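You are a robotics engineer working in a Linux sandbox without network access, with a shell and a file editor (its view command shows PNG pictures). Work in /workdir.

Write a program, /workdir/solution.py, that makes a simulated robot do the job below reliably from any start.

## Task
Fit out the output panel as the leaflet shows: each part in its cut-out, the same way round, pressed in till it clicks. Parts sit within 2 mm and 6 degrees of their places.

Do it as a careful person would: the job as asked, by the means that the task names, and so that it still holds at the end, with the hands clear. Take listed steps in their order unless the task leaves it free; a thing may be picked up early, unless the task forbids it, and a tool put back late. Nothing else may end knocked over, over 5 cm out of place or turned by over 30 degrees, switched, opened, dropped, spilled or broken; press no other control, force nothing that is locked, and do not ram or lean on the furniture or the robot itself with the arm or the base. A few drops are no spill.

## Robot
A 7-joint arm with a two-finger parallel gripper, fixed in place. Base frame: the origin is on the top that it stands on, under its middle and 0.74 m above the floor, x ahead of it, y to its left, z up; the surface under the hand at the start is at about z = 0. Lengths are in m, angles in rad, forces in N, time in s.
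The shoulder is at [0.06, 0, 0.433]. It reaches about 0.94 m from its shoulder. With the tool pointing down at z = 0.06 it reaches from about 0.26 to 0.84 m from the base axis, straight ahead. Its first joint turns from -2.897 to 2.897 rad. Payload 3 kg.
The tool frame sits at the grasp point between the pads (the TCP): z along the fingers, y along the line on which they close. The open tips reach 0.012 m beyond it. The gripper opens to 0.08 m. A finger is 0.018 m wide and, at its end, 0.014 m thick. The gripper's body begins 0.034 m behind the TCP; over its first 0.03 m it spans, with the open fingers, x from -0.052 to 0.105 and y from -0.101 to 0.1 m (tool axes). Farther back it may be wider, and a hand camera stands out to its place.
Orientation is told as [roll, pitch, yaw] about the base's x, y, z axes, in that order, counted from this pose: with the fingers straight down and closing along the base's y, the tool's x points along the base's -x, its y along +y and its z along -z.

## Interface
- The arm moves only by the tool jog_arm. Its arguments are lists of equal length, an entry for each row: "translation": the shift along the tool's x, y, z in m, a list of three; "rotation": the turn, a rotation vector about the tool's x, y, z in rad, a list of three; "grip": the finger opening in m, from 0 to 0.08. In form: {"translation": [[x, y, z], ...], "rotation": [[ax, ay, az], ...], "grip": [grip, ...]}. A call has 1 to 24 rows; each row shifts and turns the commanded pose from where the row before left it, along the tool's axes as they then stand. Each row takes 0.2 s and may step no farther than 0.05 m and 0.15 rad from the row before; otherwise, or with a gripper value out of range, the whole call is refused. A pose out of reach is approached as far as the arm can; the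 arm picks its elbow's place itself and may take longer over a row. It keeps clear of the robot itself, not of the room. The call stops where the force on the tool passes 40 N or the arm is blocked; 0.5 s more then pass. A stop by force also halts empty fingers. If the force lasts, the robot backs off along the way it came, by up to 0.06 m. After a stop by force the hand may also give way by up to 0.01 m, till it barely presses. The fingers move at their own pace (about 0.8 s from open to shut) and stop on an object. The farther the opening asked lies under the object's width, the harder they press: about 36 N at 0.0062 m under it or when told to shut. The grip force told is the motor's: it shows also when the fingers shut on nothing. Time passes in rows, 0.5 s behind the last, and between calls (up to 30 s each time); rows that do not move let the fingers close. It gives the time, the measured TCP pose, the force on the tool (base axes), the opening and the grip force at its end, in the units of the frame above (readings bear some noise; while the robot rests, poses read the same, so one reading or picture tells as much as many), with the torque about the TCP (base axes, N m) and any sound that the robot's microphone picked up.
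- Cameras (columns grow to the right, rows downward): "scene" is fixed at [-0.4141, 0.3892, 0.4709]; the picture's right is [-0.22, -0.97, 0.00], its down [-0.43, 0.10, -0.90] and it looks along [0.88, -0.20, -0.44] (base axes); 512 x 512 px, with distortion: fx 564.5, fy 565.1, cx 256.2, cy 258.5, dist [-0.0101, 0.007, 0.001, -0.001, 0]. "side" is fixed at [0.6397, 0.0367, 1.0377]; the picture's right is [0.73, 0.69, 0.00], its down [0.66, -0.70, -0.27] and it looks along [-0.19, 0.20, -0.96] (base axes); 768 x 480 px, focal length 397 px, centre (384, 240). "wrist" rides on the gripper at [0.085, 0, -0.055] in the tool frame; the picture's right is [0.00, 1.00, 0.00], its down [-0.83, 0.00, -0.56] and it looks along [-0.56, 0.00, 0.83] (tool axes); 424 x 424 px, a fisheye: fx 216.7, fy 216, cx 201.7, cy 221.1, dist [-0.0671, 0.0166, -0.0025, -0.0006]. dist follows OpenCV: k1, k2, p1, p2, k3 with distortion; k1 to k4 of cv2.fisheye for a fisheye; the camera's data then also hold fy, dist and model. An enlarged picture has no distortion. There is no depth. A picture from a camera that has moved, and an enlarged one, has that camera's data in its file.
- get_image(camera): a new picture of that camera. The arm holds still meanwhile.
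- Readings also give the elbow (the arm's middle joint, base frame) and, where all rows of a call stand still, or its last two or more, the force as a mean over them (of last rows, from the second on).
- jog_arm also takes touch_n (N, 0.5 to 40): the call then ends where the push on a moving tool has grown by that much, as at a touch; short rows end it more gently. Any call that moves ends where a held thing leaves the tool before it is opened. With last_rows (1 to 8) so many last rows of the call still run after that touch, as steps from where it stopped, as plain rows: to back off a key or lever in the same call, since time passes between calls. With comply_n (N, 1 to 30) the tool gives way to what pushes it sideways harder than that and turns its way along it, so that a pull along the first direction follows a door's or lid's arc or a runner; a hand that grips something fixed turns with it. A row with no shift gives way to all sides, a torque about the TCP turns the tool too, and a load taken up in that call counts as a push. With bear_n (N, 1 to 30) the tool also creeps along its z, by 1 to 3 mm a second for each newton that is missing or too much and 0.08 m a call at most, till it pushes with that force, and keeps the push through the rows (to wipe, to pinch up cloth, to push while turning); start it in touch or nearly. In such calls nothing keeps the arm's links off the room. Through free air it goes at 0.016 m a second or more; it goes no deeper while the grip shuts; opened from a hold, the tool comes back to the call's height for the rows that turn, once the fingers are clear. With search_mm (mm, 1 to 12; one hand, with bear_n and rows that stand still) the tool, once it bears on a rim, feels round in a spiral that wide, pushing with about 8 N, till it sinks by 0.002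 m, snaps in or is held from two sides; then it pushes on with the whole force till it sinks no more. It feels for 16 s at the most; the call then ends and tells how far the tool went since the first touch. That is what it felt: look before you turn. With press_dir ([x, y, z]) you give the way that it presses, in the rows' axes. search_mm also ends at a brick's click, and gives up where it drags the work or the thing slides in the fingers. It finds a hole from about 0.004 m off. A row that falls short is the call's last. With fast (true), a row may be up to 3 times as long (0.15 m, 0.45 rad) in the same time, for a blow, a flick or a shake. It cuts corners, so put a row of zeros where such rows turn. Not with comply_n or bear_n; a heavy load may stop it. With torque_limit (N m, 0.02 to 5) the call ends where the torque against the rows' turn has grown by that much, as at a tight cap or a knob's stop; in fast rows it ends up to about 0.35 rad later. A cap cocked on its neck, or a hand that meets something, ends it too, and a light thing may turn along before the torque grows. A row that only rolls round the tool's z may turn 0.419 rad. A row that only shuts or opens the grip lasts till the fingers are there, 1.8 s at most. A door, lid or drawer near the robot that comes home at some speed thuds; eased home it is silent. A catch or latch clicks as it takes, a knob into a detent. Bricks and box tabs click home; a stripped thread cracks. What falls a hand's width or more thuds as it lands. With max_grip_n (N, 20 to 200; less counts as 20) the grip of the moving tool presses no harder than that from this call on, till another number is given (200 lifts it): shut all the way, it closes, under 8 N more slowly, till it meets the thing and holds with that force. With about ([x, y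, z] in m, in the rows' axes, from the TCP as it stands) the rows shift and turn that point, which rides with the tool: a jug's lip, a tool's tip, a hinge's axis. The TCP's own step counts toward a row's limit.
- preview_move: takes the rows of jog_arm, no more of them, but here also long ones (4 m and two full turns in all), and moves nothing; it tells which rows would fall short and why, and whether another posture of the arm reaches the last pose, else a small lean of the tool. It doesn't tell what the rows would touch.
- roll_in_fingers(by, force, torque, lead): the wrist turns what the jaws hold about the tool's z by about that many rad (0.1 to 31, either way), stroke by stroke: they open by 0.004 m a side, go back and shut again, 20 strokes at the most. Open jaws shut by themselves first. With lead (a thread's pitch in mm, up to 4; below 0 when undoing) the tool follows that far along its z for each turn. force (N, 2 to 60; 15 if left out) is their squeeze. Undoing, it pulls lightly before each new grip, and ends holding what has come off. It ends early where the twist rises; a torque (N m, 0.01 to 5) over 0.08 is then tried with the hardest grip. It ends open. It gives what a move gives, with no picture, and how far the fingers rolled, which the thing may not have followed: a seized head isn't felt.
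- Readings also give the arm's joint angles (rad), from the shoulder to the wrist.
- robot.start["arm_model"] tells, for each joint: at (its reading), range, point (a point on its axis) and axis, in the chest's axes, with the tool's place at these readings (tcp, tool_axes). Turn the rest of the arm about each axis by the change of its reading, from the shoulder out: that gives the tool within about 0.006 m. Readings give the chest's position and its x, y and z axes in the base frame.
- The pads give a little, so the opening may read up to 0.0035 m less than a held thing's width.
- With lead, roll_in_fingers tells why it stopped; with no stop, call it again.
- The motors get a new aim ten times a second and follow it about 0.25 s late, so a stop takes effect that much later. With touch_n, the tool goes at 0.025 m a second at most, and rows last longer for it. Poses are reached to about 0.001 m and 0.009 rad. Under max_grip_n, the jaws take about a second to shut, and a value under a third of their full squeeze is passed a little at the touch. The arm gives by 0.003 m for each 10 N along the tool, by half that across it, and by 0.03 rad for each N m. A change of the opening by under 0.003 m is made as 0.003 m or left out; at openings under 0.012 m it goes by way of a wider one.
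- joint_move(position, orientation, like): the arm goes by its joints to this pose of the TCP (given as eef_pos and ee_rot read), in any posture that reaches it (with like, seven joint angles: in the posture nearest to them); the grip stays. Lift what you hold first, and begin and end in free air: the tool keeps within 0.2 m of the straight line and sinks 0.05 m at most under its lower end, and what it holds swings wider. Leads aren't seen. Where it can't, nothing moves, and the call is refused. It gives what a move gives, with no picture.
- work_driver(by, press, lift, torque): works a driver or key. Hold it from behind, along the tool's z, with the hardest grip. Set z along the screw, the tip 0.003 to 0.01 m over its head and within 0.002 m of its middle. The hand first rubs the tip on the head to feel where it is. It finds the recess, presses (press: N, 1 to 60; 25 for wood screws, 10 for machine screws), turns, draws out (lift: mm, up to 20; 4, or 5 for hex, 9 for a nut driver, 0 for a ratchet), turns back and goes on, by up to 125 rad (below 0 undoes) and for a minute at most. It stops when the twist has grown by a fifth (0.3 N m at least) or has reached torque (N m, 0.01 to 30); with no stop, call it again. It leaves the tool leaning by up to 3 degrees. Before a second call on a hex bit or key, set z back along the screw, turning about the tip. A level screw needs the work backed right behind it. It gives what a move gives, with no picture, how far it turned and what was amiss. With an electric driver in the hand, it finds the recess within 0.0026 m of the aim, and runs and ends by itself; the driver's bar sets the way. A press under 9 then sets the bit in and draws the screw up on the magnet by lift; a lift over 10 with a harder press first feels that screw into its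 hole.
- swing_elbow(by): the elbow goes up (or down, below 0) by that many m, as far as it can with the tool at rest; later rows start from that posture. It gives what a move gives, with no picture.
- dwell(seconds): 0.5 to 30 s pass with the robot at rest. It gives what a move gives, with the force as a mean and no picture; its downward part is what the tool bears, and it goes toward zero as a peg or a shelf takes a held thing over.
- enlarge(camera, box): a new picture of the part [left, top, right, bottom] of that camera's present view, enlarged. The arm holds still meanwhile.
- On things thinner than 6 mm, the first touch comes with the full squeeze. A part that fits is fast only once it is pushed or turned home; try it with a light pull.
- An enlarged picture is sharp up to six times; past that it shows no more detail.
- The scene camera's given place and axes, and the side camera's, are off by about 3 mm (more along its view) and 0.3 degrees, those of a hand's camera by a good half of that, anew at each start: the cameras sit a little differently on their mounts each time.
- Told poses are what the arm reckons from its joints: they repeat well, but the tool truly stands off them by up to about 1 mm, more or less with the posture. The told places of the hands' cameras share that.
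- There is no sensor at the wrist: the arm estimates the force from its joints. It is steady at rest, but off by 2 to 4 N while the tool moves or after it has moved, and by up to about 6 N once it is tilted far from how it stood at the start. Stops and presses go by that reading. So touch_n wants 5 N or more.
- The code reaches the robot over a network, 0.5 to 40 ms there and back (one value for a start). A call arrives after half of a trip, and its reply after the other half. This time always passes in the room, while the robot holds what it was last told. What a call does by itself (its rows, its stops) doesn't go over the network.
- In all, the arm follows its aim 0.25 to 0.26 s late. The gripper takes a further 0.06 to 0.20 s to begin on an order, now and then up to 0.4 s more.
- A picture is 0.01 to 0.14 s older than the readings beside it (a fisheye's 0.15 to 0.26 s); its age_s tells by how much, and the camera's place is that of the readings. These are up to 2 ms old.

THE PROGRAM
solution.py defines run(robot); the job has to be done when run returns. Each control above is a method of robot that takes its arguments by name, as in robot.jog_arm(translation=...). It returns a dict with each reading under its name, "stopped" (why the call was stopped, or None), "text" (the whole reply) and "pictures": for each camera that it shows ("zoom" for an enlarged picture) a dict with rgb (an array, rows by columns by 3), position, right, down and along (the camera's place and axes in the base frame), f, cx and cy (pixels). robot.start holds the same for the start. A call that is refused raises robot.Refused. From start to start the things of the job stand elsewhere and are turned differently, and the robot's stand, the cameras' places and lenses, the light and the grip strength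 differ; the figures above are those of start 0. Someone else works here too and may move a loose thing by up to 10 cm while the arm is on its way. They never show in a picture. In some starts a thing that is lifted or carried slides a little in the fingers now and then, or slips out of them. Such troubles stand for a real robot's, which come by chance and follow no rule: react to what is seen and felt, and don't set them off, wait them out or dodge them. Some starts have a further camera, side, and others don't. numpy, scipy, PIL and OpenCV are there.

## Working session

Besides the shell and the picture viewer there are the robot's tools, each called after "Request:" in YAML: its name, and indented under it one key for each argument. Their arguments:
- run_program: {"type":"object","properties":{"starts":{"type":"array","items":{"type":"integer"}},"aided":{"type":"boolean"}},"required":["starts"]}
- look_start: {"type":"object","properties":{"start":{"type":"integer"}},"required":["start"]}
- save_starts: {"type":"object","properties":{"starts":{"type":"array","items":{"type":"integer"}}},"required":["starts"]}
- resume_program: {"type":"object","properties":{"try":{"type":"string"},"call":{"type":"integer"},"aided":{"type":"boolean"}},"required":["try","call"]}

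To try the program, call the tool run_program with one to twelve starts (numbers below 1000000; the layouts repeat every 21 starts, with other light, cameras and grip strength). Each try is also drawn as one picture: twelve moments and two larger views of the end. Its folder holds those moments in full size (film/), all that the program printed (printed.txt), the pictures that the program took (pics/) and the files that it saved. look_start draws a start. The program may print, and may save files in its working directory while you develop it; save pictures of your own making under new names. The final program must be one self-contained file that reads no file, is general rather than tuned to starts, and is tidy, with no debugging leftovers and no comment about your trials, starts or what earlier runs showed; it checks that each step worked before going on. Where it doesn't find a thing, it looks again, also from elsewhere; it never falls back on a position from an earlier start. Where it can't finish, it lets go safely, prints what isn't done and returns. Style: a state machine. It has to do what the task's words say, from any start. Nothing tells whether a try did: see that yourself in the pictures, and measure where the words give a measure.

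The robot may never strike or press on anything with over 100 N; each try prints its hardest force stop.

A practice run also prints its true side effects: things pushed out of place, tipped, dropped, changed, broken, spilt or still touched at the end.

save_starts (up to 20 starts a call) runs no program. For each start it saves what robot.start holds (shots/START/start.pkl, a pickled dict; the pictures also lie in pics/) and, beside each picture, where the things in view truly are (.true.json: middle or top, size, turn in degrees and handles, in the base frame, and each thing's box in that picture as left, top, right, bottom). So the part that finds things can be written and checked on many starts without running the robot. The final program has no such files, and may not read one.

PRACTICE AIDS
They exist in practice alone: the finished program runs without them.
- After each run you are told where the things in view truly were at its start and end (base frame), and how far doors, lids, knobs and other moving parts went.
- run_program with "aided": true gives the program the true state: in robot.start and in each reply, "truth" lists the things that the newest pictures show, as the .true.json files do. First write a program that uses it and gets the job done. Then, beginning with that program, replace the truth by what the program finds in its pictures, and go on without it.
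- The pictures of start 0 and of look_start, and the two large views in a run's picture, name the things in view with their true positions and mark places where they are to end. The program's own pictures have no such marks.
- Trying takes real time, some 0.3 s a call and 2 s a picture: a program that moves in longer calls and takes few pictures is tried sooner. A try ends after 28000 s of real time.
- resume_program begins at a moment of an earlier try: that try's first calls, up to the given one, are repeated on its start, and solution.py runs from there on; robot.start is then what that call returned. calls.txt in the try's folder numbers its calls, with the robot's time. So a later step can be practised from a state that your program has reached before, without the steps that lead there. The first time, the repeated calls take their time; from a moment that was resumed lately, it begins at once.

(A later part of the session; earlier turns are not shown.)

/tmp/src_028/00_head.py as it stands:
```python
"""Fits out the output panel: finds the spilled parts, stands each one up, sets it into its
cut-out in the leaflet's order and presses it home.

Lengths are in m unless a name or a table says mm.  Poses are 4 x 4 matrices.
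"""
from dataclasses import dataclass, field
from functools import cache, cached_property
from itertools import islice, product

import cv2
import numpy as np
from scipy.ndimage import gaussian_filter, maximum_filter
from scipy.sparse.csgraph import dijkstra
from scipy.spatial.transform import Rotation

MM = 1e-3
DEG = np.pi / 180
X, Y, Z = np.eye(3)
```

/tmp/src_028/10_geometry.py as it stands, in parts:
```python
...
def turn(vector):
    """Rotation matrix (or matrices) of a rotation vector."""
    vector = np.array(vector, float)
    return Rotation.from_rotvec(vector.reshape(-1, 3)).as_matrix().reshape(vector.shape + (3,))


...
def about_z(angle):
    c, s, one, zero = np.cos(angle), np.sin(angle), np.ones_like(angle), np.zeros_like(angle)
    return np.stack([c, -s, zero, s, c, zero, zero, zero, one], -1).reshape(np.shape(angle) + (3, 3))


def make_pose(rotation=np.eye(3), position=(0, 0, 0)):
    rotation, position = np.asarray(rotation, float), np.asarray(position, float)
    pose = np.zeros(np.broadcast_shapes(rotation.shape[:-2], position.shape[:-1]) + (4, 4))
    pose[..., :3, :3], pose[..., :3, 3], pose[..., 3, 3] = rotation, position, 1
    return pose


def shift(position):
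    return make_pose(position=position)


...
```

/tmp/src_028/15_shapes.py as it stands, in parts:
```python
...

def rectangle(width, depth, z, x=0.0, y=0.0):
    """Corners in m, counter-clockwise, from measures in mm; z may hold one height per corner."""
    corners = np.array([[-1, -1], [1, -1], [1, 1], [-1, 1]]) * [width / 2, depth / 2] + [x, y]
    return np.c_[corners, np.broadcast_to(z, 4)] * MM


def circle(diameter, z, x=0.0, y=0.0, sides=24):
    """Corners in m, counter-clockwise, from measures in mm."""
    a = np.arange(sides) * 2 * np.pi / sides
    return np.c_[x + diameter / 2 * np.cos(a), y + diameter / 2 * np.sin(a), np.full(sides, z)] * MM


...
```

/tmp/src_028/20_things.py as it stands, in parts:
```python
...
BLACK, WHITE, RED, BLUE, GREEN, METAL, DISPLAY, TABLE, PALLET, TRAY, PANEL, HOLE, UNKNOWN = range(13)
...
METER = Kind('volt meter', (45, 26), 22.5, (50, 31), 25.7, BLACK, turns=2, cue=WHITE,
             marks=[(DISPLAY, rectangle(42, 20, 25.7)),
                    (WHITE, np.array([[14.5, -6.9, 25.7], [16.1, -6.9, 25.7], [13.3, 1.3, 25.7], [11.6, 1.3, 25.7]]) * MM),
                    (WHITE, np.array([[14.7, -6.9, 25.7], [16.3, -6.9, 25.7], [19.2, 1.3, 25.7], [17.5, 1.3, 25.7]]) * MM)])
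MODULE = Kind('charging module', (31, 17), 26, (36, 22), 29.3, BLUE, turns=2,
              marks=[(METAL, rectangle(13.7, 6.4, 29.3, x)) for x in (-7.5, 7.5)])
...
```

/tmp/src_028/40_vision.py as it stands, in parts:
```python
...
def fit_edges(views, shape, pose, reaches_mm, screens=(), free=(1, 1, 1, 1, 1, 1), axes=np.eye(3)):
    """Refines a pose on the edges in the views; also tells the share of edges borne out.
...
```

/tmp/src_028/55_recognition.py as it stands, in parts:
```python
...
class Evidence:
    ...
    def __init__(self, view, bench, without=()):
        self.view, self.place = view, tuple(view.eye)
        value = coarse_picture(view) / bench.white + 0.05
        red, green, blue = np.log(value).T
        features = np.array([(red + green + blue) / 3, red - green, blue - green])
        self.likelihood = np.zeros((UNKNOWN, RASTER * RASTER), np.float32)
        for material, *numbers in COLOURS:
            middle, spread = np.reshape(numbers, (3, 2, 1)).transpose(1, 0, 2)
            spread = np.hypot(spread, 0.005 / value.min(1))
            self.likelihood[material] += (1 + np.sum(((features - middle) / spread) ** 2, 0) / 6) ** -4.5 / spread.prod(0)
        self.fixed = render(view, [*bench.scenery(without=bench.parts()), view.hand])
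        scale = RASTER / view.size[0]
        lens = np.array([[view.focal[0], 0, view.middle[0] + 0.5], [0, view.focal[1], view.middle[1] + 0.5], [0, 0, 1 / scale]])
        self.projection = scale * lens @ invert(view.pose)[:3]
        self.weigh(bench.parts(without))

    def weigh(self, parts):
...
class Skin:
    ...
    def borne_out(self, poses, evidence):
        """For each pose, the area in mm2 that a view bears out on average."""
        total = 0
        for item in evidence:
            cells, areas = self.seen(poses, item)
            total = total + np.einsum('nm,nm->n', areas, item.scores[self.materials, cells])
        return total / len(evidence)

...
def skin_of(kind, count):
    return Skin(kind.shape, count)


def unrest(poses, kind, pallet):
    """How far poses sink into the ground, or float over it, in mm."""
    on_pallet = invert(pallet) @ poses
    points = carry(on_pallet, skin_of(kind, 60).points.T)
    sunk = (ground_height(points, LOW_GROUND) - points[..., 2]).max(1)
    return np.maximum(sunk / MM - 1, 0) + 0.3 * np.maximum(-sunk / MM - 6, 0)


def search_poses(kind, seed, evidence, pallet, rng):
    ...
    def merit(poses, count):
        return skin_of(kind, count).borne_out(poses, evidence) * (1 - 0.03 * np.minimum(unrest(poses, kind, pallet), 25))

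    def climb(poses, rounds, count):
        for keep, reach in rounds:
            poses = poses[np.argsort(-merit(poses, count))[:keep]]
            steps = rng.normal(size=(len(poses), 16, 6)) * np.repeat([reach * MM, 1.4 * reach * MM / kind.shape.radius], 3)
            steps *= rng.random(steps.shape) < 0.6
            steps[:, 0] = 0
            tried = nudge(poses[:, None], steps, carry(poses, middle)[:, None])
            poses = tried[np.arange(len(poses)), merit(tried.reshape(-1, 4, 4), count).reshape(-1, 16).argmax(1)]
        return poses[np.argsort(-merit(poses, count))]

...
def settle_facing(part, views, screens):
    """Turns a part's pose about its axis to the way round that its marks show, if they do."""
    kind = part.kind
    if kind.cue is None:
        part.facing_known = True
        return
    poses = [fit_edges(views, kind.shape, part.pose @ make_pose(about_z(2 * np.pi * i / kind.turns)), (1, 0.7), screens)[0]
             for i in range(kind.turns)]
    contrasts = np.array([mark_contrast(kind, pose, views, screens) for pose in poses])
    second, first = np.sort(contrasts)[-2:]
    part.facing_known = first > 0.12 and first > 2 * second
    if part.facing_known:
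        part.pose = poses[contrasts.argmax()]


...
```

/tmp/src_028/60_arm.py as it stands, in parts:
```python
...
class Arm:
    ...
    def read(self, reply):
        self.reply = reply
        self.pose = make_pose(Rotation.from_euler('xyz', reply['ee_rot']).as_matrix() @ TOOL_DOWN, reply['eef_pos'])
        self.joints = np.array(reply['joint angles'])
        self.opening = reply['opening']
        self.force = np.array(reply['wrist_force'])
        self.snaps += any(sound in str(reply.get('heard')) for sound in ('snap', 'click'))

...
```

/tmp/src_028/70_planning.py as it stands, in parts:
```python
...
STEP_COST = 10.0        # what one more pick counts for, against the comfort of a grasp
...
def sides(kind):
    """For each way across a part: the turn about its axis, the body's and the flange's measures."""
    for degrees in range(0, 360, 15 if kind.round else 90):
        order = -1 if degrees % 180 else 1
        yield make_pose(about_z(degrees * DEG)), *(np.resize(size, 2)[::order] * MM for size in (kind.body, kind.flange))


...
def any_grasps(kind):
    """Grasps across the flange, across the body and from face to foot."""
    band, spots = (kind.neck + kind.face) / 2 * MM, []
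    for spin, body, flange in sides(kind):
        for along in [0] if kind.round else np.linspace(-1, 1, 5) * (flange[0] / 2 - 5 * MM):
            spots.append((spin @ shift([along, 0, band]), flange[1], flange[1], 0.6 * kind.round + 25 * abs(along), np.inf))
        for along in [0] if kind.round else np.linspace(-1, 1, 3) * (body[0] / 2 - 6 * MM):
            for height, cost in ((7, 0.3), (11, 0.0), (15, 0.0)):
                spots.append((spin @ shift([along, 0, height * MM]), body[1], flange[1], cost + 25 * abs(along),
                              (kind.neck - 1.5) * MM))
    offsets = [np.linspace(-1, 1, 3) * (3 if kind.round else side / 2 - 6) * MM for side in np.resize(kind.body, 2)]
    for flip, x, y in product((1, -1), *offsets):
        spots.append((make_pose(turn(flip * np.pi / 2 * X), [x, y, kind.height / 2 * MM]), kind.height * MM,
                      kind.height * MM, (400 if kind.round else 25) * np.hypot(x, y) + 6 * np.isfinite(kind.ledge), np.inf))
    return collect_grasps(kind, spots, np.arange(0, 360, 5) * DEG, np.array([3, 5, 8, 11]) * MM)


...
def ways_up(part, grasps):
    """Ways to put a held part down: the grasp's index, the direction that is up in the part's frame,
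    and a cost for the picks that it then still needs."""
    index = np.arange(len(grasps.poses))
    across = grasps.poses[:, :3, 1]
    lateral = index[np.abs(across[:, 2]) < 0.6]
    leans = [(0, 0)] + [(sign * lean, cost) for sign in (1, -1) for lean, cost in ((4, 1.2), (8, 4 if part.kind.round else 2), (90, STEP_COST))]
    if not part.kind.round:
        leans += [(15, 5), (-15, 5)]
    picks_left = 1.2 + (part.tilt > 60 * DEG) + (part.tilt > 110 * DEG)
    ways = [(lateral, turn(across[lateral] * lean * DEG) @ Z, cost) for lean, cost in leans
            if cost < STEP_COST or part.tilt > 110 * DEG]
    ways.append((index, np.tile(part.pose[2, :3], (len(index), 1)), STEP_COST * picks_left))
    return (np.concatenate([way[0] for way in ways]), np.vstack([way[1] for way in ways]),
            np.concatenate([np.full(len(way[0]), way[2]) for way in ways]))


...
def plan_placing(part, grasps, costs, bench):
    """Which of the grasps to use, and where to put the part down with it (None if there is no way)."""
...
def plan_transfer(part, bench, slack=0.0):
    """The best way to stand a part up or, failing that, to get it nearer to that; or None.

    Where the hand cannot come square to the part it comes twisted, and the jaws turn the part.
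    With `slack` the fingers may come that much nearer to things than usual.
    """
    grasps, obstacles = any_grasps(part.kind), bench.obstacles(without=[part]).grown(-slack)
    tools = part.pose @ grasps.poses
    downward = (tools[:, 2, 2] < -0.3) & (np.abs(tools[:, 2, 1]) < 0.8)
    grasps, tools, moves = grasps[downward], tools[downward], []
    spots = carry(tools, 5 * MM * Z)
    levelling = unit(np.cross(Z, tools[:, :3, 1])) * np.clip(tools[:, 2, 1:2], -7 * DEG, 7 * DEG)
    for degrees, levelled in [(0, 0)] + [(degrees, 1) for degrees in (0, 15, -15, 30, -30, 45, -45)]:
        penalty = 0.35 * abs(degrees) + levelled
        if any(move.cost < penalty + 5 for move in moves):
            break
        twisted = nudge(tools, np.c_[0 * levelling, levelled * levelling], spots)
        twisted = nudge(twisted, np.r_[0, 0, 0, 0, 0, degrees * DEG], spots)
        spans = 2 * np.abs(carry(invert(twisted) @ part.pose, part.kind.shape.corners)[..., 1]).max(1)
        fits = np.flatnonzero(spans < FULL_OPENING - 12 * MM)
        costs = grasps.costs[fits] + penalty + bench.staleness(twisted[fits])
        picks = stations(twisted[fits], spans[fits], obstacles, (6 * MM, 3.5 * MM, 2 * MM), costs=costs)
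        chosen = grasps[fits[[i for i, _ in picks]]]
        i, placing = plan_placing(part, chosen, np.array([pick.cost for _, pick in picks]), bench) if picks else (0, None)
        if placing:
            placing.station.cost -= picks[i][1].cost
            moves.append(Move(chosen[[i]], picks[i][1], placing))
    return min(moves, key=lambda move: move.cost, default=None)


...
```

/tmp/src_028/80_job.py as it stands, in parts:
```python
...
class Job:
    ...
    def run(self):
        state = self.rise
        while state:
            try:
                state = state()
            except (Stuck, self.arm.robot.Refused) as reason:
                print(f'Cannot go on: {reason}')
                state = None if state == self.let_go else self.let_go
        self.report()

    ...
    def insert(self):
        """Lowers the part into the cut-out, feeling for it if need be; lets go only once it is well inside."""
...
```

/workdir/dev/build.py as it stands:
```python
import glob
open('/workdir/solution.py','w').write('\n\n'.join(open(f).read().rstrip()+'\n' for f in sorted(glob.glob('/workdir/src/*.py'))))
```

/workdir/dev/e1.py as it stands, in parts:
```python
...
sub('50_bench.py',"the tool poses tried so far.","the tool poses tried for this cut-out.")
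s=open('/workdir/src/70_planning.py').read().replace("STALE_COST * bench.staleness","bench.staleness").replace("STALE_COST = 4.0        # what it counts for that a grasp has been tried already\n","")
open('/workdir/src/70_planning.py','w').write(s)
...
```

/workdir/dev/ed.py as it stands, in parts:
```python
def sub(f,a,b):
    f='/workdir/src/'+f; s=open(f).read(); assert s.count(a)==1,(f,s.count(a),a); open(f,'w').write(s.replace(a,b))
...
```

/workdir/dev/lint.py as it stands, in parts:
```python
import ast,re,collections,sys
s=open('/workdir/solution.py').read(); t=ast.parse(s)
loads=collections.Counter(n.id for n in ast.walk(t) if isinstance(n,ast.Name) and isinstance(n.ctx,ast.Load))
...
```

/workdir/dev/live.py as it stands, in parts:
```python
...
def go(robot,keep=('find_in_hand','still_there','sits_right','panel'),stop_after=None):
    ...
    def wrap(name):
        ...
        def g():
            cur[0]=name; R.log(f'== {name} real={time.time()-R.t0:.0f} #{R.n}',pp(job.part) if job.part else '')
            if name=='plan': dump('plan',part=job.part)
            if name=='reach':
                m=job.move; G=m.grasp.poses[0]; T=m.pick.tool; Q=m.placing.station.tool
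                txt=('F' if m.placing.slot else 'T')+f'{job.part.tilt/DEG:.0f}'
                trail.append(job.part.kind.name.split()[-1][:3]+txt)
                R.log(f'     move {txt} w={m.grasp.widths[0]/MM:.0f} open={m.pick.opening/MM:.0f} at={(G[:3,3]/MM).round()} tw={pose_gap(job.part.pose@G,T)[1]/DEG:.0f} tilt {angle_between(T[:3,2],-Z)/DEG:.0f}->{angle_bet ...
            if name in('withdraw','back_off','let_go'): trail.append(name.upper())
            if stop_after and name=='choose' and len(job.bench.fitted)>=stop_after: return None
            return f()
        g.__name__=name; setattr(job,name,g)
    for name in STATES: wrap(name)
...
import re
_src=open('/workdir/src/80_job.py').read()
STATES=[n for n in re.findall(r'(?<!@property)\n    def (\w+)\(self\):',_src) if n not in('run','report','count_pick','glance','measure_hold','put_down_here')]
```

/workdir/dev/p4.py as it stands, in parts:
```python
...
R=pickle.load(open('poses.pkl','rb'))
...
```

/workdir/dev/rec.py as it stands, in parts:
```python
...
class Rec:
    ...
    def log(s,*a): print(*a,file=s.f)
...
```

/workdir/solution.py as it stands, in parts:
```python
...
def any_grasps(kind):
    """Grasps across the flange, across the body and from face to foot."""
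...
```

```bash
cd /workdir; cat dev/ed.py; python - <<'E'
import sys; sys.path.insert(0,'dev')
from ed import sub
import os; os.chdir('/workdir')
def S(f,a,b):
    p='/workdir/src/'+f; s=open(p).read(); assert s.count(a)==1,(f,a,s.count(a)); open(p,'w').write(s.replace(a,b))
S('00_head.py','from dataclasses import dataclass, field','from dataclasses import dataclass')
S('20_things.py','''             marks=[(DISPLAY, rectangle(42, 20, 25.7)),
                    (WHITE, np.array([[14.5, -6.9, 25.7], [16.1, -6.9, 25.7], [13.3, 1.3, 25.7], [11.6, 1.3, 25.7]]) * MM),
                    (WHITE, np.array([[14.7, -6.9, 25.7], [16.3, -6.9, 25.7], [19.2, 1.3, 25.7], [17.5, 1.3, 25.7]]) * MM)])
''','''             marks=[(DISPLAY, rectangle(42, 20, 25.7)),
                    (WHITE, polygon([(14.5, -6.9), (16.1, -6.9), (13.3, 1.3), (11.6, 1.3)], 25.7)),     # the letter V
                    (WHITE, polygon([(14.7, -6.9), (16.3, -6.9), (19.2, 1.3), (17.5, 1.3)], 25.7))])
''')
S('15_shapes.py','''def rectangle(width, depth, z, x=0.0, y=0.0):
    """Corners in m, counter-clockwise, from measures in mm; z may hold one height per corner."""
    corners = np.array([[-1, -1], [1, -1], [1, 1], [-1, 1]]) * [width / 2, depth / 2] + [x, y]
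    return np.c_[corners, np.broadcast_to(z, 4)] * MM


def circle(diameter, z, x=0.0, y=0.0, sides=24):
    """Corners in m, counter-clockwise, from measures in mm."""
    a = np.arange(sides) * 2 * np.pi / sides
    return np.c_[x + diameter / 2 * np.cos(a), y + diameter / 2 * np.sin(a), np.full(sides, z)] * MM
''','''def polygon(corners, z):
    """A ring of corners in m from counter-clockwise ones in mm; z may hold one height per corner."""
    return np.c_[corners, np.broadcast_to(z, len(corners))] * MM


def rectangle(width, depth, z, x=0.0, y=0.0):
    return polygon(np.array([[-1, -1], [1, -1], [1, 1], [-1, 1]]) * [width / 2, depth / 2] + [x, y], z)


def circle(diameter, z, x=0.0, y=0.0, sides=24):
    a = np.arange(sides) * 2 * np.pi / sides
    return polygon(np.c_[x + diameter / 2 * np.cos(a), y + diameter / 2 * np.sin(a)], z)
''')
S('55_recognition.py','''            self.likelihood[material] += (1 + np.sum(((features - middle) / spread) ** 2, 0) / 6) ** -4.5 / spread.prod(0)
''','''            misfit = np.sum(((features - middle) / spread) ** 2, 0)
            self.likelihood[material] += (1 + misfit / 6) ** -4.5 / spread.prod(0)
''')
S('55_recognition.py','''        lens = np.array([[view.focal[0], 0, view.middle[0] + 0.5], [0, view.focal[1], view.middle[1] + 0.5], [0, 0, 1 / scale]])
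''','''        lens = np.array([[view.focal[0], 0, view.middle[0] + 0.5],
                         [0, view.focal[1], view.middle[1] + 0.5],
                         [0, 0, 1 / scale]])
''')
S('55_recognition.py','''        return skin_of(kind, count).borne_out(poses, evidence) * (1 - 0.03 * np.minimum(unrest(poses, kind, pallet), 25))
''','''        at_rest = 1 - 0.03 * np.minimum(unrest(poses, kind, pallet), 25)
        return skin_of(kind, count).borne_out(poses, evidence) * at_rest
''')
S('55_recognition.py','''            steps = rng.normal(size=(len(poses), 16, 6)) * np.repeat([reach * MM, 1.4 * reach * MM / kind.shape.radius], 3)
''','''            spread = np.repeat([reach * MM, 1.4 * reach * MM / kind.shape.radius], 3)
            steps = rng.normal(size=(len(poses), 16, 6)) * spread
''')
S('55_recognition.py','''    poses = [fit_edges(views, kind.shape, part.pose @ make_pose(about_z(2 * np.pi * i / kind.turns)), (1, 0.7), screens)[0]
             for i in range(kind.turns)]
''','''    ways_round = part.pose @ make_pose(about_z(2 * np.pi * np.arange(kind.turns) / kind.turns))
    poses = [fit_edges(views, kind.shape, pose, (1, 0.7), screens)[0] for pose in ways_round]
''')
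S('70_planning.py','''        yield make_pose(about_z(degrees * DEG)), *(np.resize(size, 2)[::order] * MM for size in (kind.body, kind.flange))
''','''        body, flange = (np.resize(size, 2)[::order] * MM for size in (kind.body, kind.flange))
        yield make_pose(about_z(degrees * DEG)), body, flange
''')
S('70_planning.py','''            spots.append((spin @ shift([along, 0, band]), flange[1], flange[1], 0.6 * kind.round + 25 * abs(along), np.inf))
''','''            cost = 0.6 * kind.round + 25 * abs(along)
            spots.append((spin @ shift([along, 0, band]), flange[1], flange[1], cost, np.inf))
''')
S('70_planning.py','''        spots.append((make_pose(turn(flip * np.pi / 2 * X), [x, y, kind.height / 2 * MM]), kind.height * MM,
                      kind.height * MM, (400 if kind.round else 25) * np.hypot(x, y) + 6 * np.isfinite(kind.ledge), np.inf))
''','''        frame = make_pose(turn(flip * np.pi / 2 * X), [x, y, kind.height / 2 * MM])
        cost = (400 if kind.round else 25) * np.hypot(x, y) + 6 * np.isfinite(kind.ledge)
        spots.append((frame, kind.height * MM, kind.height * MM, cost, np.inf))
''')
S('70_planning.py','''    leans = [(0, 0)] + [(sign * lean, cost) for sign in (1, -1) for lean, cost in ((4, 1.2), (8, 4 if part.kind.round else 2), (90, STEP_COST))]
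''','''    lean_costs = ((4, 1.2), (8, 4 if part.kind.round else 2), (90, STEP_COST))
    leans = [(0, 0)] + [(sign * lean, cost) for sign in (1, -1) for lean, cost in lean_costs]
''')
S('70_planning.py','''        chosen = grasps[fits[[i for i, _ in picks]]]
        i, placing = plan_placing(part, chosen, np.array([pick.cost for _, pick in picks]), bench) if picks else (0, None)
''','''        if not picks:
            continue
        chosen = grasps[fits[[i for i, _ in picks]]]
        i, placing = plan_placing(part, chosen, np.array([pick.cost for _, pick in picks]), bench)
''')
E
python dev/build.py; python dev/lint.py; cat dev/t7.py | head -40; cat dev/p4.py | head -60
```

```text
def sub(f,a,b):
    f='/workdir/src/'+f; s=open(f).read(); assert s.count(a)==1,(f,s.count(a),a); open(f,'w').write(s.replace(a,b))
def between(f,a,b,new):
    f='/workdir/src/'+f; s=open(f).read(); assert s.count(a)==1,(f,s.count(a),a); i=s.index(a); j=s.index(b,i+len(a)) if b else len(s); open(f,'w').write(s[:i]+new+s[j:])
undefined []
from lib import *
import re
for s in eval(sys.argv[1]):
    log=open(sorted(glob.glob(f'/workdir/runs/*start{s}/log.txt'))[-1]).read()
    old=re.findall(r'found \d+ views (\[.*?\]) left (\[.*\]) \S+s',log); k=0; same=0
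    for r in recs(s):
        if r['tag']!='interpret': continue
        b=r['bench']; f,left=interpret(r['views'],b,r['middle'],r['reach'],np.random.default_rng(0))
        o=[(x.split('(')[0],np.array(eval(re.search(r'\((.*) t',x)[1]))) for x in eval(old[k][0])]; nl=old[k][1].count('array'); k+=1
        n=[(p.kind.name.split()[-1],carry(invert(b.pallet),p.centre)/MM) for p in f]
        if len(o)==len(n) and all(any(a==c and length(p-q)<3 for c,q in n) for a,p in o) and len(left)<=nl: same+=1
        else: print(s,r['n'],'old',[(a,p.round().tolist()) for a,p in o],nl,'new',[(a,p.round().tolist()) for a,p in n],[(carry(invert(b.pallet),x)/MM).round().tolist() for x in left],flush=True)
        if s==51 and k>12: break
    print(s,same,'of',k,flush=True)
from lib import *
R=pickle.load(open('poses.pkl','rb'))
def settle(kind,goal):
    up=goal[2,:3]
    if up[2]>0.9: return make_pose(about_z(np.arctan2(goal[1,0],goal[0,0])),goal[:3,3]*[1,1,0]+Z*carry(goal,kind.shape.corners)[:,2].min())
    return goal
for s in eval(sys.argv[1]):
    D=data(s); b=Bench(D['pallet']); b.leaflet=D['leaflet']; b.loose=[Part(BYNAME[t['name']],p,True) for (t,V),p in zip(D['parts'],R[s])]
    b.loose.sort(key=lambda p:KINDS.index(p.kind)); out=[]; t0=time.time()
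    for part,slot in zip(list(b.loose),SLOTS):
        txt=f'{part.kind.name.split()[-1][:3]}{part.tilt/DEG:.0f}:'
        for step in range(4):
            m=plan_move(part,slot,b)
            if m and m.placing.slot: txt+=f'F{m.cost:.0f}'; break
            if not m: txt+='NONE!!!!'; break
            m.goal=m.placing.goal; m.place=m.placing.station; G=invert(m.goal)@m.place.tool; tw=pose_gap(part.pose@G,m.pick.tool)[1]/DEG
            txt+=('ax' if abs(G[2,1])>.5 else '')+(f'tw{tw:.0f}' if tw>1 else '')+f'>{angle_between(m.goal[:3,2],Z)/DEG:.0f}'+('^' if carry(m.goal,part.kind.shape.corners)[:,2].min()>.008 else '')+f'({m.pick.cost:.0f},{m.place.cost%10:.0f}) '
            part.pose=settle(part.kind,m.goal)
        out.append(txt); b.loose.remove(part); b.fitted[slot]=Part(slot.kind,b.pallet@slot.seat)
    print(s,' | '.join(out),round(time.time()-t0),flush=True)
```

```bash
cd /workdir; export OMP_NUM_THREADS=1 OPENBLAS_NUM_THREADS=1
python - <<'E'
import sys; sys.path.insert(0,'dev')
from ed import sub
sub('80_job.py','''            except (Stuck, self.arm.robot.Refused) as reason:
''','''            except Exception as reason:         # whatever stops the job, the hand lets go safely
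''')
s=open('dev/live.py').read()
s=s.replace("""            return f()
        g.__name__""","""            try: return f()
            except Exception: R.log(traceback.format_exc()); trail.append('EXC'); raise
        g.__name__""")
open('dev/live.py','w').write(s)
E
python dev/build.py; python dev/lint.py
python - <<'E'
import sys,importlib.util,numpy as np
def load(n,p):
    sp=importlib.util.spec_from_file_location(n,p); m=importlib.util.module_from_spec(sp); sys.modules[n]=m; sp.loader.exec_module(m); return m
a=load('a','dev/built_028.py'); b=load('b','solution.py')
for k,l in zip(a.KINDS,b.KINDS):
    print(k.name,np.abs(k.shape.samples-l.shape.samples).max(),np.abs(a.any_grasps(k).poses-b.any_grasps(l).poses).max(),np.abs(a.any_grasps(k).costs-b.any_grasps(l).costs).max())
print(np.abs(a.GROUND-b.GROUND).max())
E
cd dev; python p4.py "[0,7]"; grep -n "open(\|import os\|pickle\|trial\|start[0-9 ]" ../solution.py | head -20
```

```text
undefined []
mains outlet 0.0 0.0 0.0
volt meter 0.0 0.0 0.0
charging module 0.0 0.0 0.0
rocker switch 0.0 0.0 0.0
pilot lamp 0.0 0.0 0.0
reset breaker 0.0 0.0 0.0
0.0
1334:    return pieces(start, (start + end) / 2) + pieces((start + end) / 2, end)Traceback (most recent call last):
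  File "/workdir/dev/p4.py", line 8, in <module>
    D=data(s); b=Bench(D['pallet']); b.leaflet=D['leaflet']; b.loose=[Part(BYNAME[t['name']],p,True) for (t,V),p in zip(D['parts'],R[s])]
                                                                                                                                   ~^^^
KeyError: 0
```

```bash
cd /workdir/dev; export OMP_NUM_THREADS=1 OPENBLAS_NUM_THREADS=1; python -c "
import pickle; print(list(pickle.load(open('poses.pkl','rb'))))"; python p4.py "list(R)[:3]"; head -5 ../solution.py; wc -l ../solution.py
```

```text
[1, 2, 3, 4, 6, 7, 8, 9, 10, 11, 12, 13, 14, 15, 16, 17, 18, 19, 20, 21]
1 out31:>0(0,1) F2 | out0:F4 | met1:F2 | mod83:>0(1,1) F2 | swi0:F3 | lam86:ax>86(6,4) >0(4,1) F2 | bre55:>0(3,1) F2 3
2 out0:F3 | out0:F3 | met1:F2 | mod180:>90(4,2) >0(1,1) F2 | swi170:tw17>90^(11,1) >0(1,2) F2 | lam85:>85(5,3) >0(5,1) F2 | bre84:tw30>4^(14,6) F2 9
3 out25:>0(0,1) F2 | out0:F4 | met34:>0(0,1) F2 | mod180:>90(4,2) >0(1,1) F2 | swi85:>0(0,1) F2 | lam48:>0(4,1) F2 | bre83:>0(3,2) F2 4
"""Fits out the output panel: finds the spilled parts, stands each one up, sets it into its
cut-out in the leaflet's order and presses it home.

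Lengths are in m unless a name or a table says mm.  Poses are 4 x 4 matrices.
"""
2228 ../solution.py
```

Request:
run_program:
  starts: [127,128,129,130,131,132,133,134,135,136,137,138]

```text
start 127: the program ran to its end; ended at 576 s after 516 calls; force stops 0; side effects: none; picture: runs/029_start127/film.png
truly, at the start (base frame, m): mains outlet middle [0.25, 0.319, 0.025], turned 55.0 degrees; mains outlet middle [0.167, 0.274, 0.028], turned 178.0 degrees; volt meter middle [0.752, 0.072, 0.027], turned 106.0 degrees; charging module middle [0.637, 0.031, 0.01], turned 172.0 degrees; rocker switch middle [0.711, 0.334, 0.017], turned 97.0 degrees; reset breaker middle [0.834, 0.058, 0.017], turned -158.0 degrees; pilot lamp middle [0.788, 0.348, 0.008], turned 82.0 degrees; panel leaflet middle [0.515, 0.459, 0.133], turned 0.0 degrees; output panel middle [0.505, 0.19, 0.042], turned 0.0 degrees; output panel pallet middle [0.505, 0.19, 0.023], turned 0.0 degrees
truly, at the end (base frame, m): mains outlet middle [0.473, 0.188, 0.038], turned 0.0 degrees; mains outlet middle [0.415, 0.188, 0.038], turned 0.0 degrees; volt meter middle [0.541, 0.212, 0.039], turned 0.0 degrees; charging module middle [0.541, 0.164, 0.037], turned 0.0 degrees; rocker switch middle [0.603, 0.21, 0.041], turned 0.0 degrees; reset breaker middle [0.834, 0.058, 0.017], turned -158.0 degrees; pilot lamp middle [0.843, 0.326, 0.008], turned -70.0 degrees; panel leaflet middle [0.515, 0.459, 0.133], turned 0.0 degrees; output panel middle [0.505, 0.19, 0.042], turned 0.0 degrees; output panel pallet middle [0.505, 0.19, 0.023], turned 0.0 degrees
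Fitted: mains outlet
Fitted: mains outlet
Fitted: volt meter
Fitted: charging module
Fitted: rocker switch
Cannot go on: the hand cannot get at the pilot lamp
Not fitted: pilot lamp, reset breaker

start 128: the program ran to its end; ended at 856 s after 748 calls; force stops 0; side effects: none; picture: runs/029_start128/film.png
truly, at the start (base frame, m): mains outlet middle [0.271, 0.097, 0.028], turned 138.0 degrees; mains outlet middle [0.247, -0.042, 0.028], turned -45.0 degrees; volt meter middle [0.654, -0.308, 0.027], turned -45.0 degrees; charging module middle [0.597, -0.53, 0.015], turned -20.0 degrees; rocker switch middle [0.766, -0.393, 0.014], turned -63.0 degrees; reset breaker middle [0.499, -0.348, 0.024], turned 131.0 degrees; pilot lamp middle [0.682, -0.473, 0.008], turned -85.0 degrees; output panel middle [0.456, -0.187, 0.042], turned -45.0 degrees; output panel pallet middle [0.456, -0.187, 0.023], turned -45.0 degrees
truly, at the end (base frame, m): mains outlet middle [0.391, -0.125, 0.038], turned -45.0 degrees; mains outlet middle [0.432, -0.166, 0.038], turned -45.0 degrees; volt meter middle [0.497, -0.197, 0.039], turned -45.0 degrees; charging module middle [0.463, -0.231, 0.037], turned 136.0 degrees; rocker switch middle [0.539, -0.242, 0.041], turned -45.0 degrees; reset breaker middle [0.494, -0.263, 0.04], turned 173.0 degrees; pilot lamp middle [0.514, -0.283, 0.041], turned 76.0 degrees; output panel middle [0.456, -0.187, 0.042], turned -45.0 degrees; output panel pallet middle [0.456, -0.187, 0.023], turned -45.0 degrees; panel leaflet middle [0.634, 0.016, 0.133], turned -49.0 degrees
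Fitted: mains outlet
Fitted: mains outlet
Fitted: volt meter
Fitted: charging module
Fitted: rocker switch
Fitted: pilot lamp
Fitted: reset breaker
All parts are fitted.

start 129: the program ran to its end; ended at 54 s after 44 calls; force stops 0; side effects: none; picture: runs/029_start129/film.png
truly, at the start (base frame, m): mains outlet middle [0.2, 0.373, 0.023], turned -56.0 degrees; mains outlet middle [0.121, 0.277, 0.028], turned 179.0 degrees; volt meter middle [0.74, 0.109, 0.023], turned 98.0 degrees; charging module middle [0.818, 0.205, 0.015], turned 89.0 degrees; rocker switch middle [0.628, 0.128, 0.026], turned 66.0 degrees; reset breaker middle [0.681, 0.052, 0.01], turned -62.0 degrees; pilot lamp middle [0.804, 0.142, 0.015], turned -78.0 degrees
truly, at the end (base frame, m): mains outlet middle [0.2, 0.373, 0.023], turned -56.0 degrees; mains outlet middle [0.121, 0.277, 0.028], turned 179.0 degrees; volt meter middle [0.74, 0.109, 0.023], turned 98.0 degrees; charging module middle [0.818, 0.205, 0.015], turned 89.0 degrees; rocker switch middle [0.628, 0.128, 0.026], turned 66.0 degrees; reset breaker middle [0.681, 0.052, 0.01], turned -62.0 degrees; pilot lamp middle [0.804, 0.142, 0.015], turned -78.0 degrees; output panel middle [0.455, 0.24, 0.042], turned 0.0 degrees; output panel pallet middle [0.455, 0.24, 0.023], turned 0.0 degrees; panel leaflet middle [0.538, 0.495, 0.133], turned 4.0 degrees
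Cannot go on: the cut-outs of the panel cannot be made out
Not fitted: mains outlet, mains outlet, volt meter, charging module, rocker switch, pilot lamp, reset breaker

start 130: the program ran to its end; ended at 813 s after 716 calls; force stops 0; side effects: none; picture: runs/029_start130/film.png
truly, at the start (base frame, m): mains outlet middle [0.296, -0.054, 0.028], turned -67.0 degrees; mains outlet middle [0.283, 0.064, 0.028], turned -45.0 degrees; volt meter middle [0.815, -0.278, 0.014], turned -115.0 degrees; charging module middle [0.736, -0.162, 0.024], turned -82.0 degrees; rocker switch middle [0.735, -0.247, 0.031], turned -45.0 degrees; reset breaker middle [0.582, -0.224, 0.024], turned -134.0 degrees; pilot lamp middle [0.585, -0.364, 0.008], turned -126.0 degrees; output panel middle [0.491, -0.081, 0.042], turned -45.0 degrees; output panel pallet middle [0.491, -0.081, 0.023], turned -45.0 degrees; panel leaflet middle [0.734, 0.06, 0.133], turned -44.0 degrees
truly, at the end (base frame, m): mains outlet middle [0.467, -0.06, 0.038], turned -45.0 degrees; mains outlet middle [0.426, -0.019, 0.038], turned -45.0 degrees; volt meter middle [0.532, -0.091, 0.039], turned -45.0 degrees; charging module middle [0.498, -0.125, 0.037], turned 135.0 degrees; rocker switch middle [0.574, -0.136, 0.041], turned -46.0 degrees; reset breaker middle [0.528, -0.157, 0.04], turned 152.0 degrees; pilot lamp middle [0.549, -0.177, 0.041], turned -64.0 degrees; output panel middle [0.491, -0.081, 0.042], turned -45.0 degrees; output panel pallet middle [0.491, -0.081, 0.023], turned -45.0 degrees; panel leaflet middle [0.734, 0.06, 0.133], turned -44.0 degrees
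Fitted: mains outlet
Fitted: mains outlet
Fitted: volt meter
Fitted: charging module
Fitted: rocker switch
Fitted: pilot lamp
Fitted: reset breaker
All parts are fitted.

start 131: the program ran to its end; ended at 895 s after 773 calls; force stops 0; side effects: none; picture: runs/029_start131/film.png
truly, at the start (base frame, m): mains outlet middle [0.196, 0.249, 0.021], turned -40.0 degrees; mains outlet middle [0.077, 0.308, 0.028], turned 156.0 degrees; volt meter middle [0.324, 0.561, 0.027], turned -41.0 degrees; charging module middle [0.298, 0.736, 0.024], turned 142.0 degrees; rocker switch middle [0.353, 0.7, 0.031], turned 45.0 degrees; reset breaker middle [0.419, 0.692, 0.024], turned -147.0 degrees; pilot lamp middle [0.383, 0.503, 0.022], turned 17.0 degrees; output panel middle [0.187, 0.456, 0.042], turned 45.0 degrees; output panel pallet middle [0.187, 0.456, 0.023], turned 45.0 degrees; panel leaflet middle [0.007, 0.651, 0.133], turned 49.0 degrees
truly, at the end (base frame, m): mains outlet middle [0.166, 0.432, 0.038], turned 45.0 degrees; mains outlet middle [0.125, 0.391, 0.038], turned 45.0 degrees; volt meter middle [0.197, 0.497, 0.039], turned 45.0 degrees; charging module middle [0.231, 0.463, 0.037], turned 46.0 degrees; rocker switch middle [0.242, 0.54, 0.041], turned 45.0 degrees; reset breaker middle [0.263, 0.494, 0.04], turned -60.0 degrees; pilot lamp middle [0.283, 0.514, 0.041], turned -76.0 degrees; output panel middle [0.187, 0.456, 0.042], turned 45.0 degrees; output panel pallet middle [0.187, 0.456, 0.023], turned 45.0 degrees; panel leaflet middle [0.007, 0.651, 0.133], turned 49.0 degrees
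Fitted: mains outlet
Fitted: mains outlet
Fitted: volt meter
Fitted: charging module
Fitted: rocker switch
Fitted: pilot lamp
Fitted: reset breaker
All parts are fitted.

start 132: the program ran to its end; ended at 785 s after 696 calls; force stops 0; side effects: none; picture: runs/029_start132/film.png
truly, at the start (base frame, m): mains outlet middle [0.139, 0.294, 0.028], turned -43.0 degrees; mains outlet middle [0.277, 0.151, 0.028], turned -59.0 degrees; volt meter middle [0.572, 0.078, 0.027], turned 129.0 degrees; charging module middle [0.82, 0.192, 0.017], turned -81.0 degrees; rocker switch middle [0.692, 0.304, 0.026], turned 0.0 degrees; reset breaker middle [0.858, 0.102, 0.01], turned 20.0 degrees; pilot lamp middle [0.79, 0.294, 0.022], turned 177.0 degrees; output panel middle [0.455, 0.19, 0.042], turned 0.0 degrees; output panel pallet middle [0.455, 0.19, 0.023], turned 0.0 degrees; panel leaflet middle [0.483, 0.473, 0.133], turned -1.0 degrees
truly, at the end (base frame, m): mains outlet middle [0.365, 0.187, 0.038], turned 0.0 degrees; mains outlet middle [0.423, 0.187, 0.038], turned 0.0 degrees; volt meter middle [0.491, 0.211, 0.039], turned 0.0 degrees; charging module middle [0.491, 0.163, 0.037], turned 1.0 degrees; rocker switch middle [0.553, 0.209, 0.041], turned 0.0 degrees; reset breaker middle [0.535, 0.162, 0.04], turned -173.0 degrees; pilot lamp middle [0.564, 0.162, 0.041], turned -128.0 degrees; output panel middle [0.455, 0.189, 0.042], turned 0.0 degrees; output panel pallet middle [0.455, 0.19, 0.023], turned 0.0 degrees; panel leaflet middle [0.483, 0.473, 0.133], turned -1.0 degrees
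Fitted: mains outlet
Fitted: mains outlet
Fitted: volt meter
Fitted: charging module
Fitted: rocker switch
Fitted: pilot lamp
Fitted: reset breaker
All parts are fitted.

start 133: the program ran to its end; ended at 962 s after 809 calls; force stops 0; side effects: none; picture: runs/029_start133/film.png
truly, at the start (base frame, m): mains outlet middle [0.27, 0.158, 0.024], turned -153.0 degrees; mains outlet middle [0.286, 0.234, 0.028], turned 80.0 degrees; volt meter middle [0.655, 0.18, 0.027], turned 159.0 degrees; charging module middle [0.807, 0.231, 0.015], turned -91.0 degrees; rocker switch middle [0.785, 0.404, 0.026], turned -55.0 degrees; reset breaker middle [0.567, 0.206, 0.024], turned 80.0 degrees; pilot lamp middle [0.808, 0.163, 0.008], turned -88.0 degrees
truly, at the end (base frame, m): mains outlet middle [0.423, 0.288, 0.038], turned 0.0 degrees; mains outlet middle [0.365, 0.288, 0.038], turned 0.0 degrees; volt meter middle [0.491, 0.311, 0.039], turned 0.0 degrees; charging module middle [0.491, 0.263, 0.037], turned 0.0 degrees; rocker switch middle [0.553, 0.309, 0.041], turned 0.0 degrees; reset breaker middle [0.535, 0.263, 0.04], turned -89.0 degrees; pilot lamp middle [0.564, 0.262, 0.041], turned 84.0 degrees; output panel middle [0.455, 0.29, 0.042], turned 0.0 degrees; output panel pallet middle [0.455, 0.29, 0.023], turned 0.0 degrees; panel leaflet middle [0.513, 0.544, 0.133], turned -5.0 degrees
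Fitted: mains outlet
Fitted: mains outlet
Fitted: volt meter
Fitted: charging module
Fitted: rocker switch
Fitted: pilot lamp
Fitted: reset breaker
All parts are fitted.

start 134: the program ran to its end; ended at 897 s after 765 calls; force stops 0; side effects: none; picture: runs/029_start134/film.png
truly, at the start (base frame, m): mains outlet middle [0.326, 0.121, 0.028], turned -158.0 degrees; mains outlet middle [0.348, -0.006, 0.021], turned 169.0 degrees; volt meter middle [0.75, 0.272, 0.022], turned -46.0 degrees; charging module middle [0.676, 0.098, 0.024], turned 85.0 degrees; rocker switch middle [0.863, 0.158, 0.017], turned 31.0 degrees; reset breaker middle [0.665, -0.046, 0.01], turned 102.0 degrees; pilot lamp middle [0.793, -0.03, 0.008], turned 52.0 degrees; panel leaflet middle [0.474, 0.393, 0.133], turned 1.0 degrees; output panel middle [0.505, 0.14, 0.042], turned 0.0 degrees
truly, at the end (base frame, m): mains outlet middle [0.415, 0.138, 0.038], turned 0.0 degrees; mains outlet middle [0.473, 0.138, 0.038], turned 0.0 degrees; volt meter middle [0.541, 0.162, 0.039], turned 0.0 degrees; charging module middle [0.541, 0.114, 0.037], turned -1.0 degrees; rocker switch middle [0.603, 0.16, 0.041], turned 0.0 degrees; reset breaker middle [0.585, 0.113, 0.04], turned 10.0 degrees; pilot lamp middle [0.614, 0.113, 0.041], turned 150.0 degrees; output panel middle [0.505, 0.14, 0.042], turned 0.0 degrees; output panel pallet middle [0.505, 0.14, 0.023], turned 0.0 degrees; panel leaflet middle [0.474, 0.393, 0.133], turned 1.0 degrees
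Fitted: mains outlet
Fitted: mains outlet
Fitted: volt meter
Fitted: charging module
Fitted: rocker switch
Fitted: pilot lamp
Fitted: reset breaker
All parts are fitted.

start 135: the program ran to its end; ended at 818 s after 731 calls; force stops 0; side effects: none; picture: runs/029_start135/film.png
truly, at the start (base frame, m): mains outlet middle [0.225, 0.304, 0.028], turned -25.0 degrees; mains outlet middle [0.294, 0.073, 0.028], turned 37.0 degrees; volt meter middle [0.778, 0.307, 0.027], turned 54.0 degrees; charging module middle [0.768, 0.072, 0.024], turned 137.0 degrees; rocker switch middle [0.608, 0.104, 0.026], turned 11.0 degrees; reset breaker middle [0.739, 0.243, 0.025], turned 81.0 degrees; pilot lamp middle [0.647, 0.05, 0.008], turned -134.0 degrees; output panel middle [0.505, 0.19, 0.042], turned 0.0 degrees; output panel pallet middle [0.505, 0.19, 0.023], turned 0.0 degrees; panel leaflet middle [0.486, 0.449, 0.133], turned 2.0 degrees
truly, at the end (base frame, m): mains outlet middle [0.415, 0.188, 0.038], turned 0.0 degrees; mains outlet middle [0.473, 0.188, 0.038], turned 0.0 degrees; volt meter middle [0.541, 0.213, 0.039], turned 0.0 degrees; charging module middle [0.541, 0.165, 0.037], turned 180.0 degrees; rocker switch middle [0.603, 0.211, 0.041], turned 0.0 degrees; reset breaker middle [0.585, 0.164, 0.04], turned -115.0 degrees; pilot lamp middle [0.614, 0.164, 0.041], turned -164.0 degrees; output panel middle [0.505, 0.19, 0.042], turned 0.0 degrees; output panel pallet middle [0.505, 0.191, 0.023], turned 0.0 degrees; panel leaflet middle [0.486, 0.449, 0.133], turned 2.0 degrees
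Fitted: mains outlet
Fitted: mains outlet
Fitted: volt meter
Fitted: charging module
Fitted: rocker switch
Fitted: pilot lamp
Fitted: reset breaker
All parts are fitted.

start 136: the program ran to its end; ended at 891 s after 750 calls; force stops 0; side effects: none; picture: runs/029_start136/film.png
truly, at the start (base frame, m): mains outlet middle [0.19, 0.403, 0.028], turned -152.0 degrees; mains outlet middle [0.234, 0.179, 0.028], turned -100.0 degrees; volt meter middle [0.71, 0.421, 0.022], turned 89.0 degrees; charging module middle [0.665, 0.174, 0.024], turned 147.0 degrees; rocker switch middle [0.818, 0.265, 0.015], turned -1.0 degrees; reset breaker middle [0.807, 0.16, 0.01], turned -53.0 degrees; pilot lamp middle [0.63, 0.257, 0.022], turned 166.0 degrees; output panel middle [0.455, 0.29, 0.042], turned 0.0 degrees; output panel pallet middle [0.455, 0.29, 0.023], turned 0.0 degrees; panel leaflet middle [0.435, 0.561, 0.133], turned 2.0 degrees
truly, at the end (base frame, m): mains outlet middle [0.365, 0.287, 0.038], turned 0.0 degrees; mains outlet middle [0.423, 0.287, 0.038], turned 0.0 degrees; volt meter middle [0.491, 0.311, 0.039], turned 0.0 degrees; charging module middle [0.491, 0.263, 0.037], turned -180.0 degrees; rocker switch middle [0.553, 0.309, 0.041], turned 0.0 degrees; reset breaker middle [0.535, 0.263, 0.04], turned -176.0 degrees; pilot lamp middle [0.564, 0.262, 0.041], turned -112.0 degrees; output panel middle [0.455, 0.289, 0.042], turned 0.0 degrees; output panel pallet middle [0.455, 0.29, 0.023], turned 0.0 degrees; panel leaflet middle [0.435, 0.561, 0.133], turned 2.0 degrees
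Fitted: mains outlet
Fitted: mains outlet
Fitted: volt meter
Fitted: charging module
Fitted: rocker switch
Fitted: pilot lamp
Fitted: reset breaker
All parts are fitted.

start 137: the program ran to its end; ended at 838 s after 742 calls; force stops 0; side effects: none; picture: runs/029_start137/film.png
truly, at the start (base frame, m): mains outlet middle [0.237, 0.282, 0.028], turned 92.0 degrees; mains outlet middle [0.21, 0.174, 0.028], turned 80.0 degrees; volt meter middle [0.64, 0.405, 0.027], turned -39.0 degrees; charging module middle [0.57, 0.227, 0.024], turned -11.0 degrees; rocker switch middle [0.63, 0.143, 0.015], turned -93.0 degrees; reset breaker middle [0.561, 0.279, 0.024], turned -164.0 degrees; pilot lamp middle [0.712, 0.172, 0.021], turned -170.0 degrees; panel leaflet middle [0.355, 0.54, 0.133], turned 0.0 degrees; output panel middle [0.405, 0.29, 0.042], turned 0.0 degrees; output panel pallet middle [0.405, 0.29, 0.023], turned 0.0 degrees
truly, at the end (base frame, m): mains outlet middle [0.373, 0.287, 0.038], turned 0.0 degrees; mains outlet middle [0.315, 0.287, 0.038], turned 0.0 degrees; volt meter middle [0.441, 0.311, 0.039], turned 0.0 degrees; charging module middle [0.441, 0.263, 0.037], turned -1.0 degrees; rocker switch middle [0.503, 0.309, 0.041], turned -1.0 degrees; reset breaker middle [0.485, 0.262, 0.04], turned -119.0 degrees; pilot lamp middle [0.514, 0.262, 0.041], turned -126.0 degrees; output panel middle [0.405, 0.289, 0.042], turned 0.0 degrees; output panel pallet middle [0.405, 0.29, 0.023], turned 0.0 degrees; panel leaflet middle [0.355, 0.54, 0.133], turned 0.0 degrees
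Fitted: mains outlet
Fitted: mains outlet
Fitted: volt meter
Fitted: charging module
Fitted: rocker switch
Fitted: pilot lamp
Fitted: reset breaker
All parts are fitted.

start 138: the program ran to its end; ended at 271 s after 236 calls; force stops 0; side effects: none; picture: runs/029_start138/film.png
truly, at the start (base frame, m): mains outlet middle [0.019, 0.326, 0.028], turned 3.0 degrees; mains outlet middle [0.171, 0.157, 0.024], turned -38.0 degrees; volt meter middle [0.694, 0.362, 0.027], turned -96.0 degrees; charging module middle [0.705, 0.272, 0.019], turned 157.0 degrees; rocker switch middle [0.621, 0.147, 0.014], turned -111.0 degrees; reset breaker middle [0.512, 0.263, 0.024], turned -178.0 degrees; pilot lamp middle [0.63, 0.42, 0.015], turned -19.0 degrees; output panel middle [0.355, 0.29, 0.042], turned 0.0 degrees; output panel pallet middle [0.355, 0.29, 0.023], turned 0.0 degrees
truly, at the end (base frame, m): mains outlet middle [0.265, 0.288, 0.038], turned 0.0 degrees; mains outlet middle [0.107, 0.136, 0.014], turned -64.0 degrees; volt meter middle [0.694, 0.362, 0.027], turned -96.0 degrees; charging module middle [0.705, 0.272, 0.019], turned 157.0 degrees; rocker switch middle [0.621, 0.147, 0.014], turned -111.0 degrees; reset breaker middle [0.512, 0.263, 0.024], turned -178.0 degrees; pilot lamp middle [0.63, 0.42, 0.015], turned -19.0 degrees; output panel middle [0.355, 0.29, 0.042], turned 0.0 degrees; output panel pallet middle [0.355, 0.29, 0.023], turned 0.0 degrees; panel leaflet middle [0.337, 0.562, 0.133], turned 4.0 degrees
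Fitted: mains outlet
Cannot go on: the hand cannot get at the mains outlet
Not fitted: mains outlet, volt meter, charging module, rocker switch, pilot lamp, reset breaker
```

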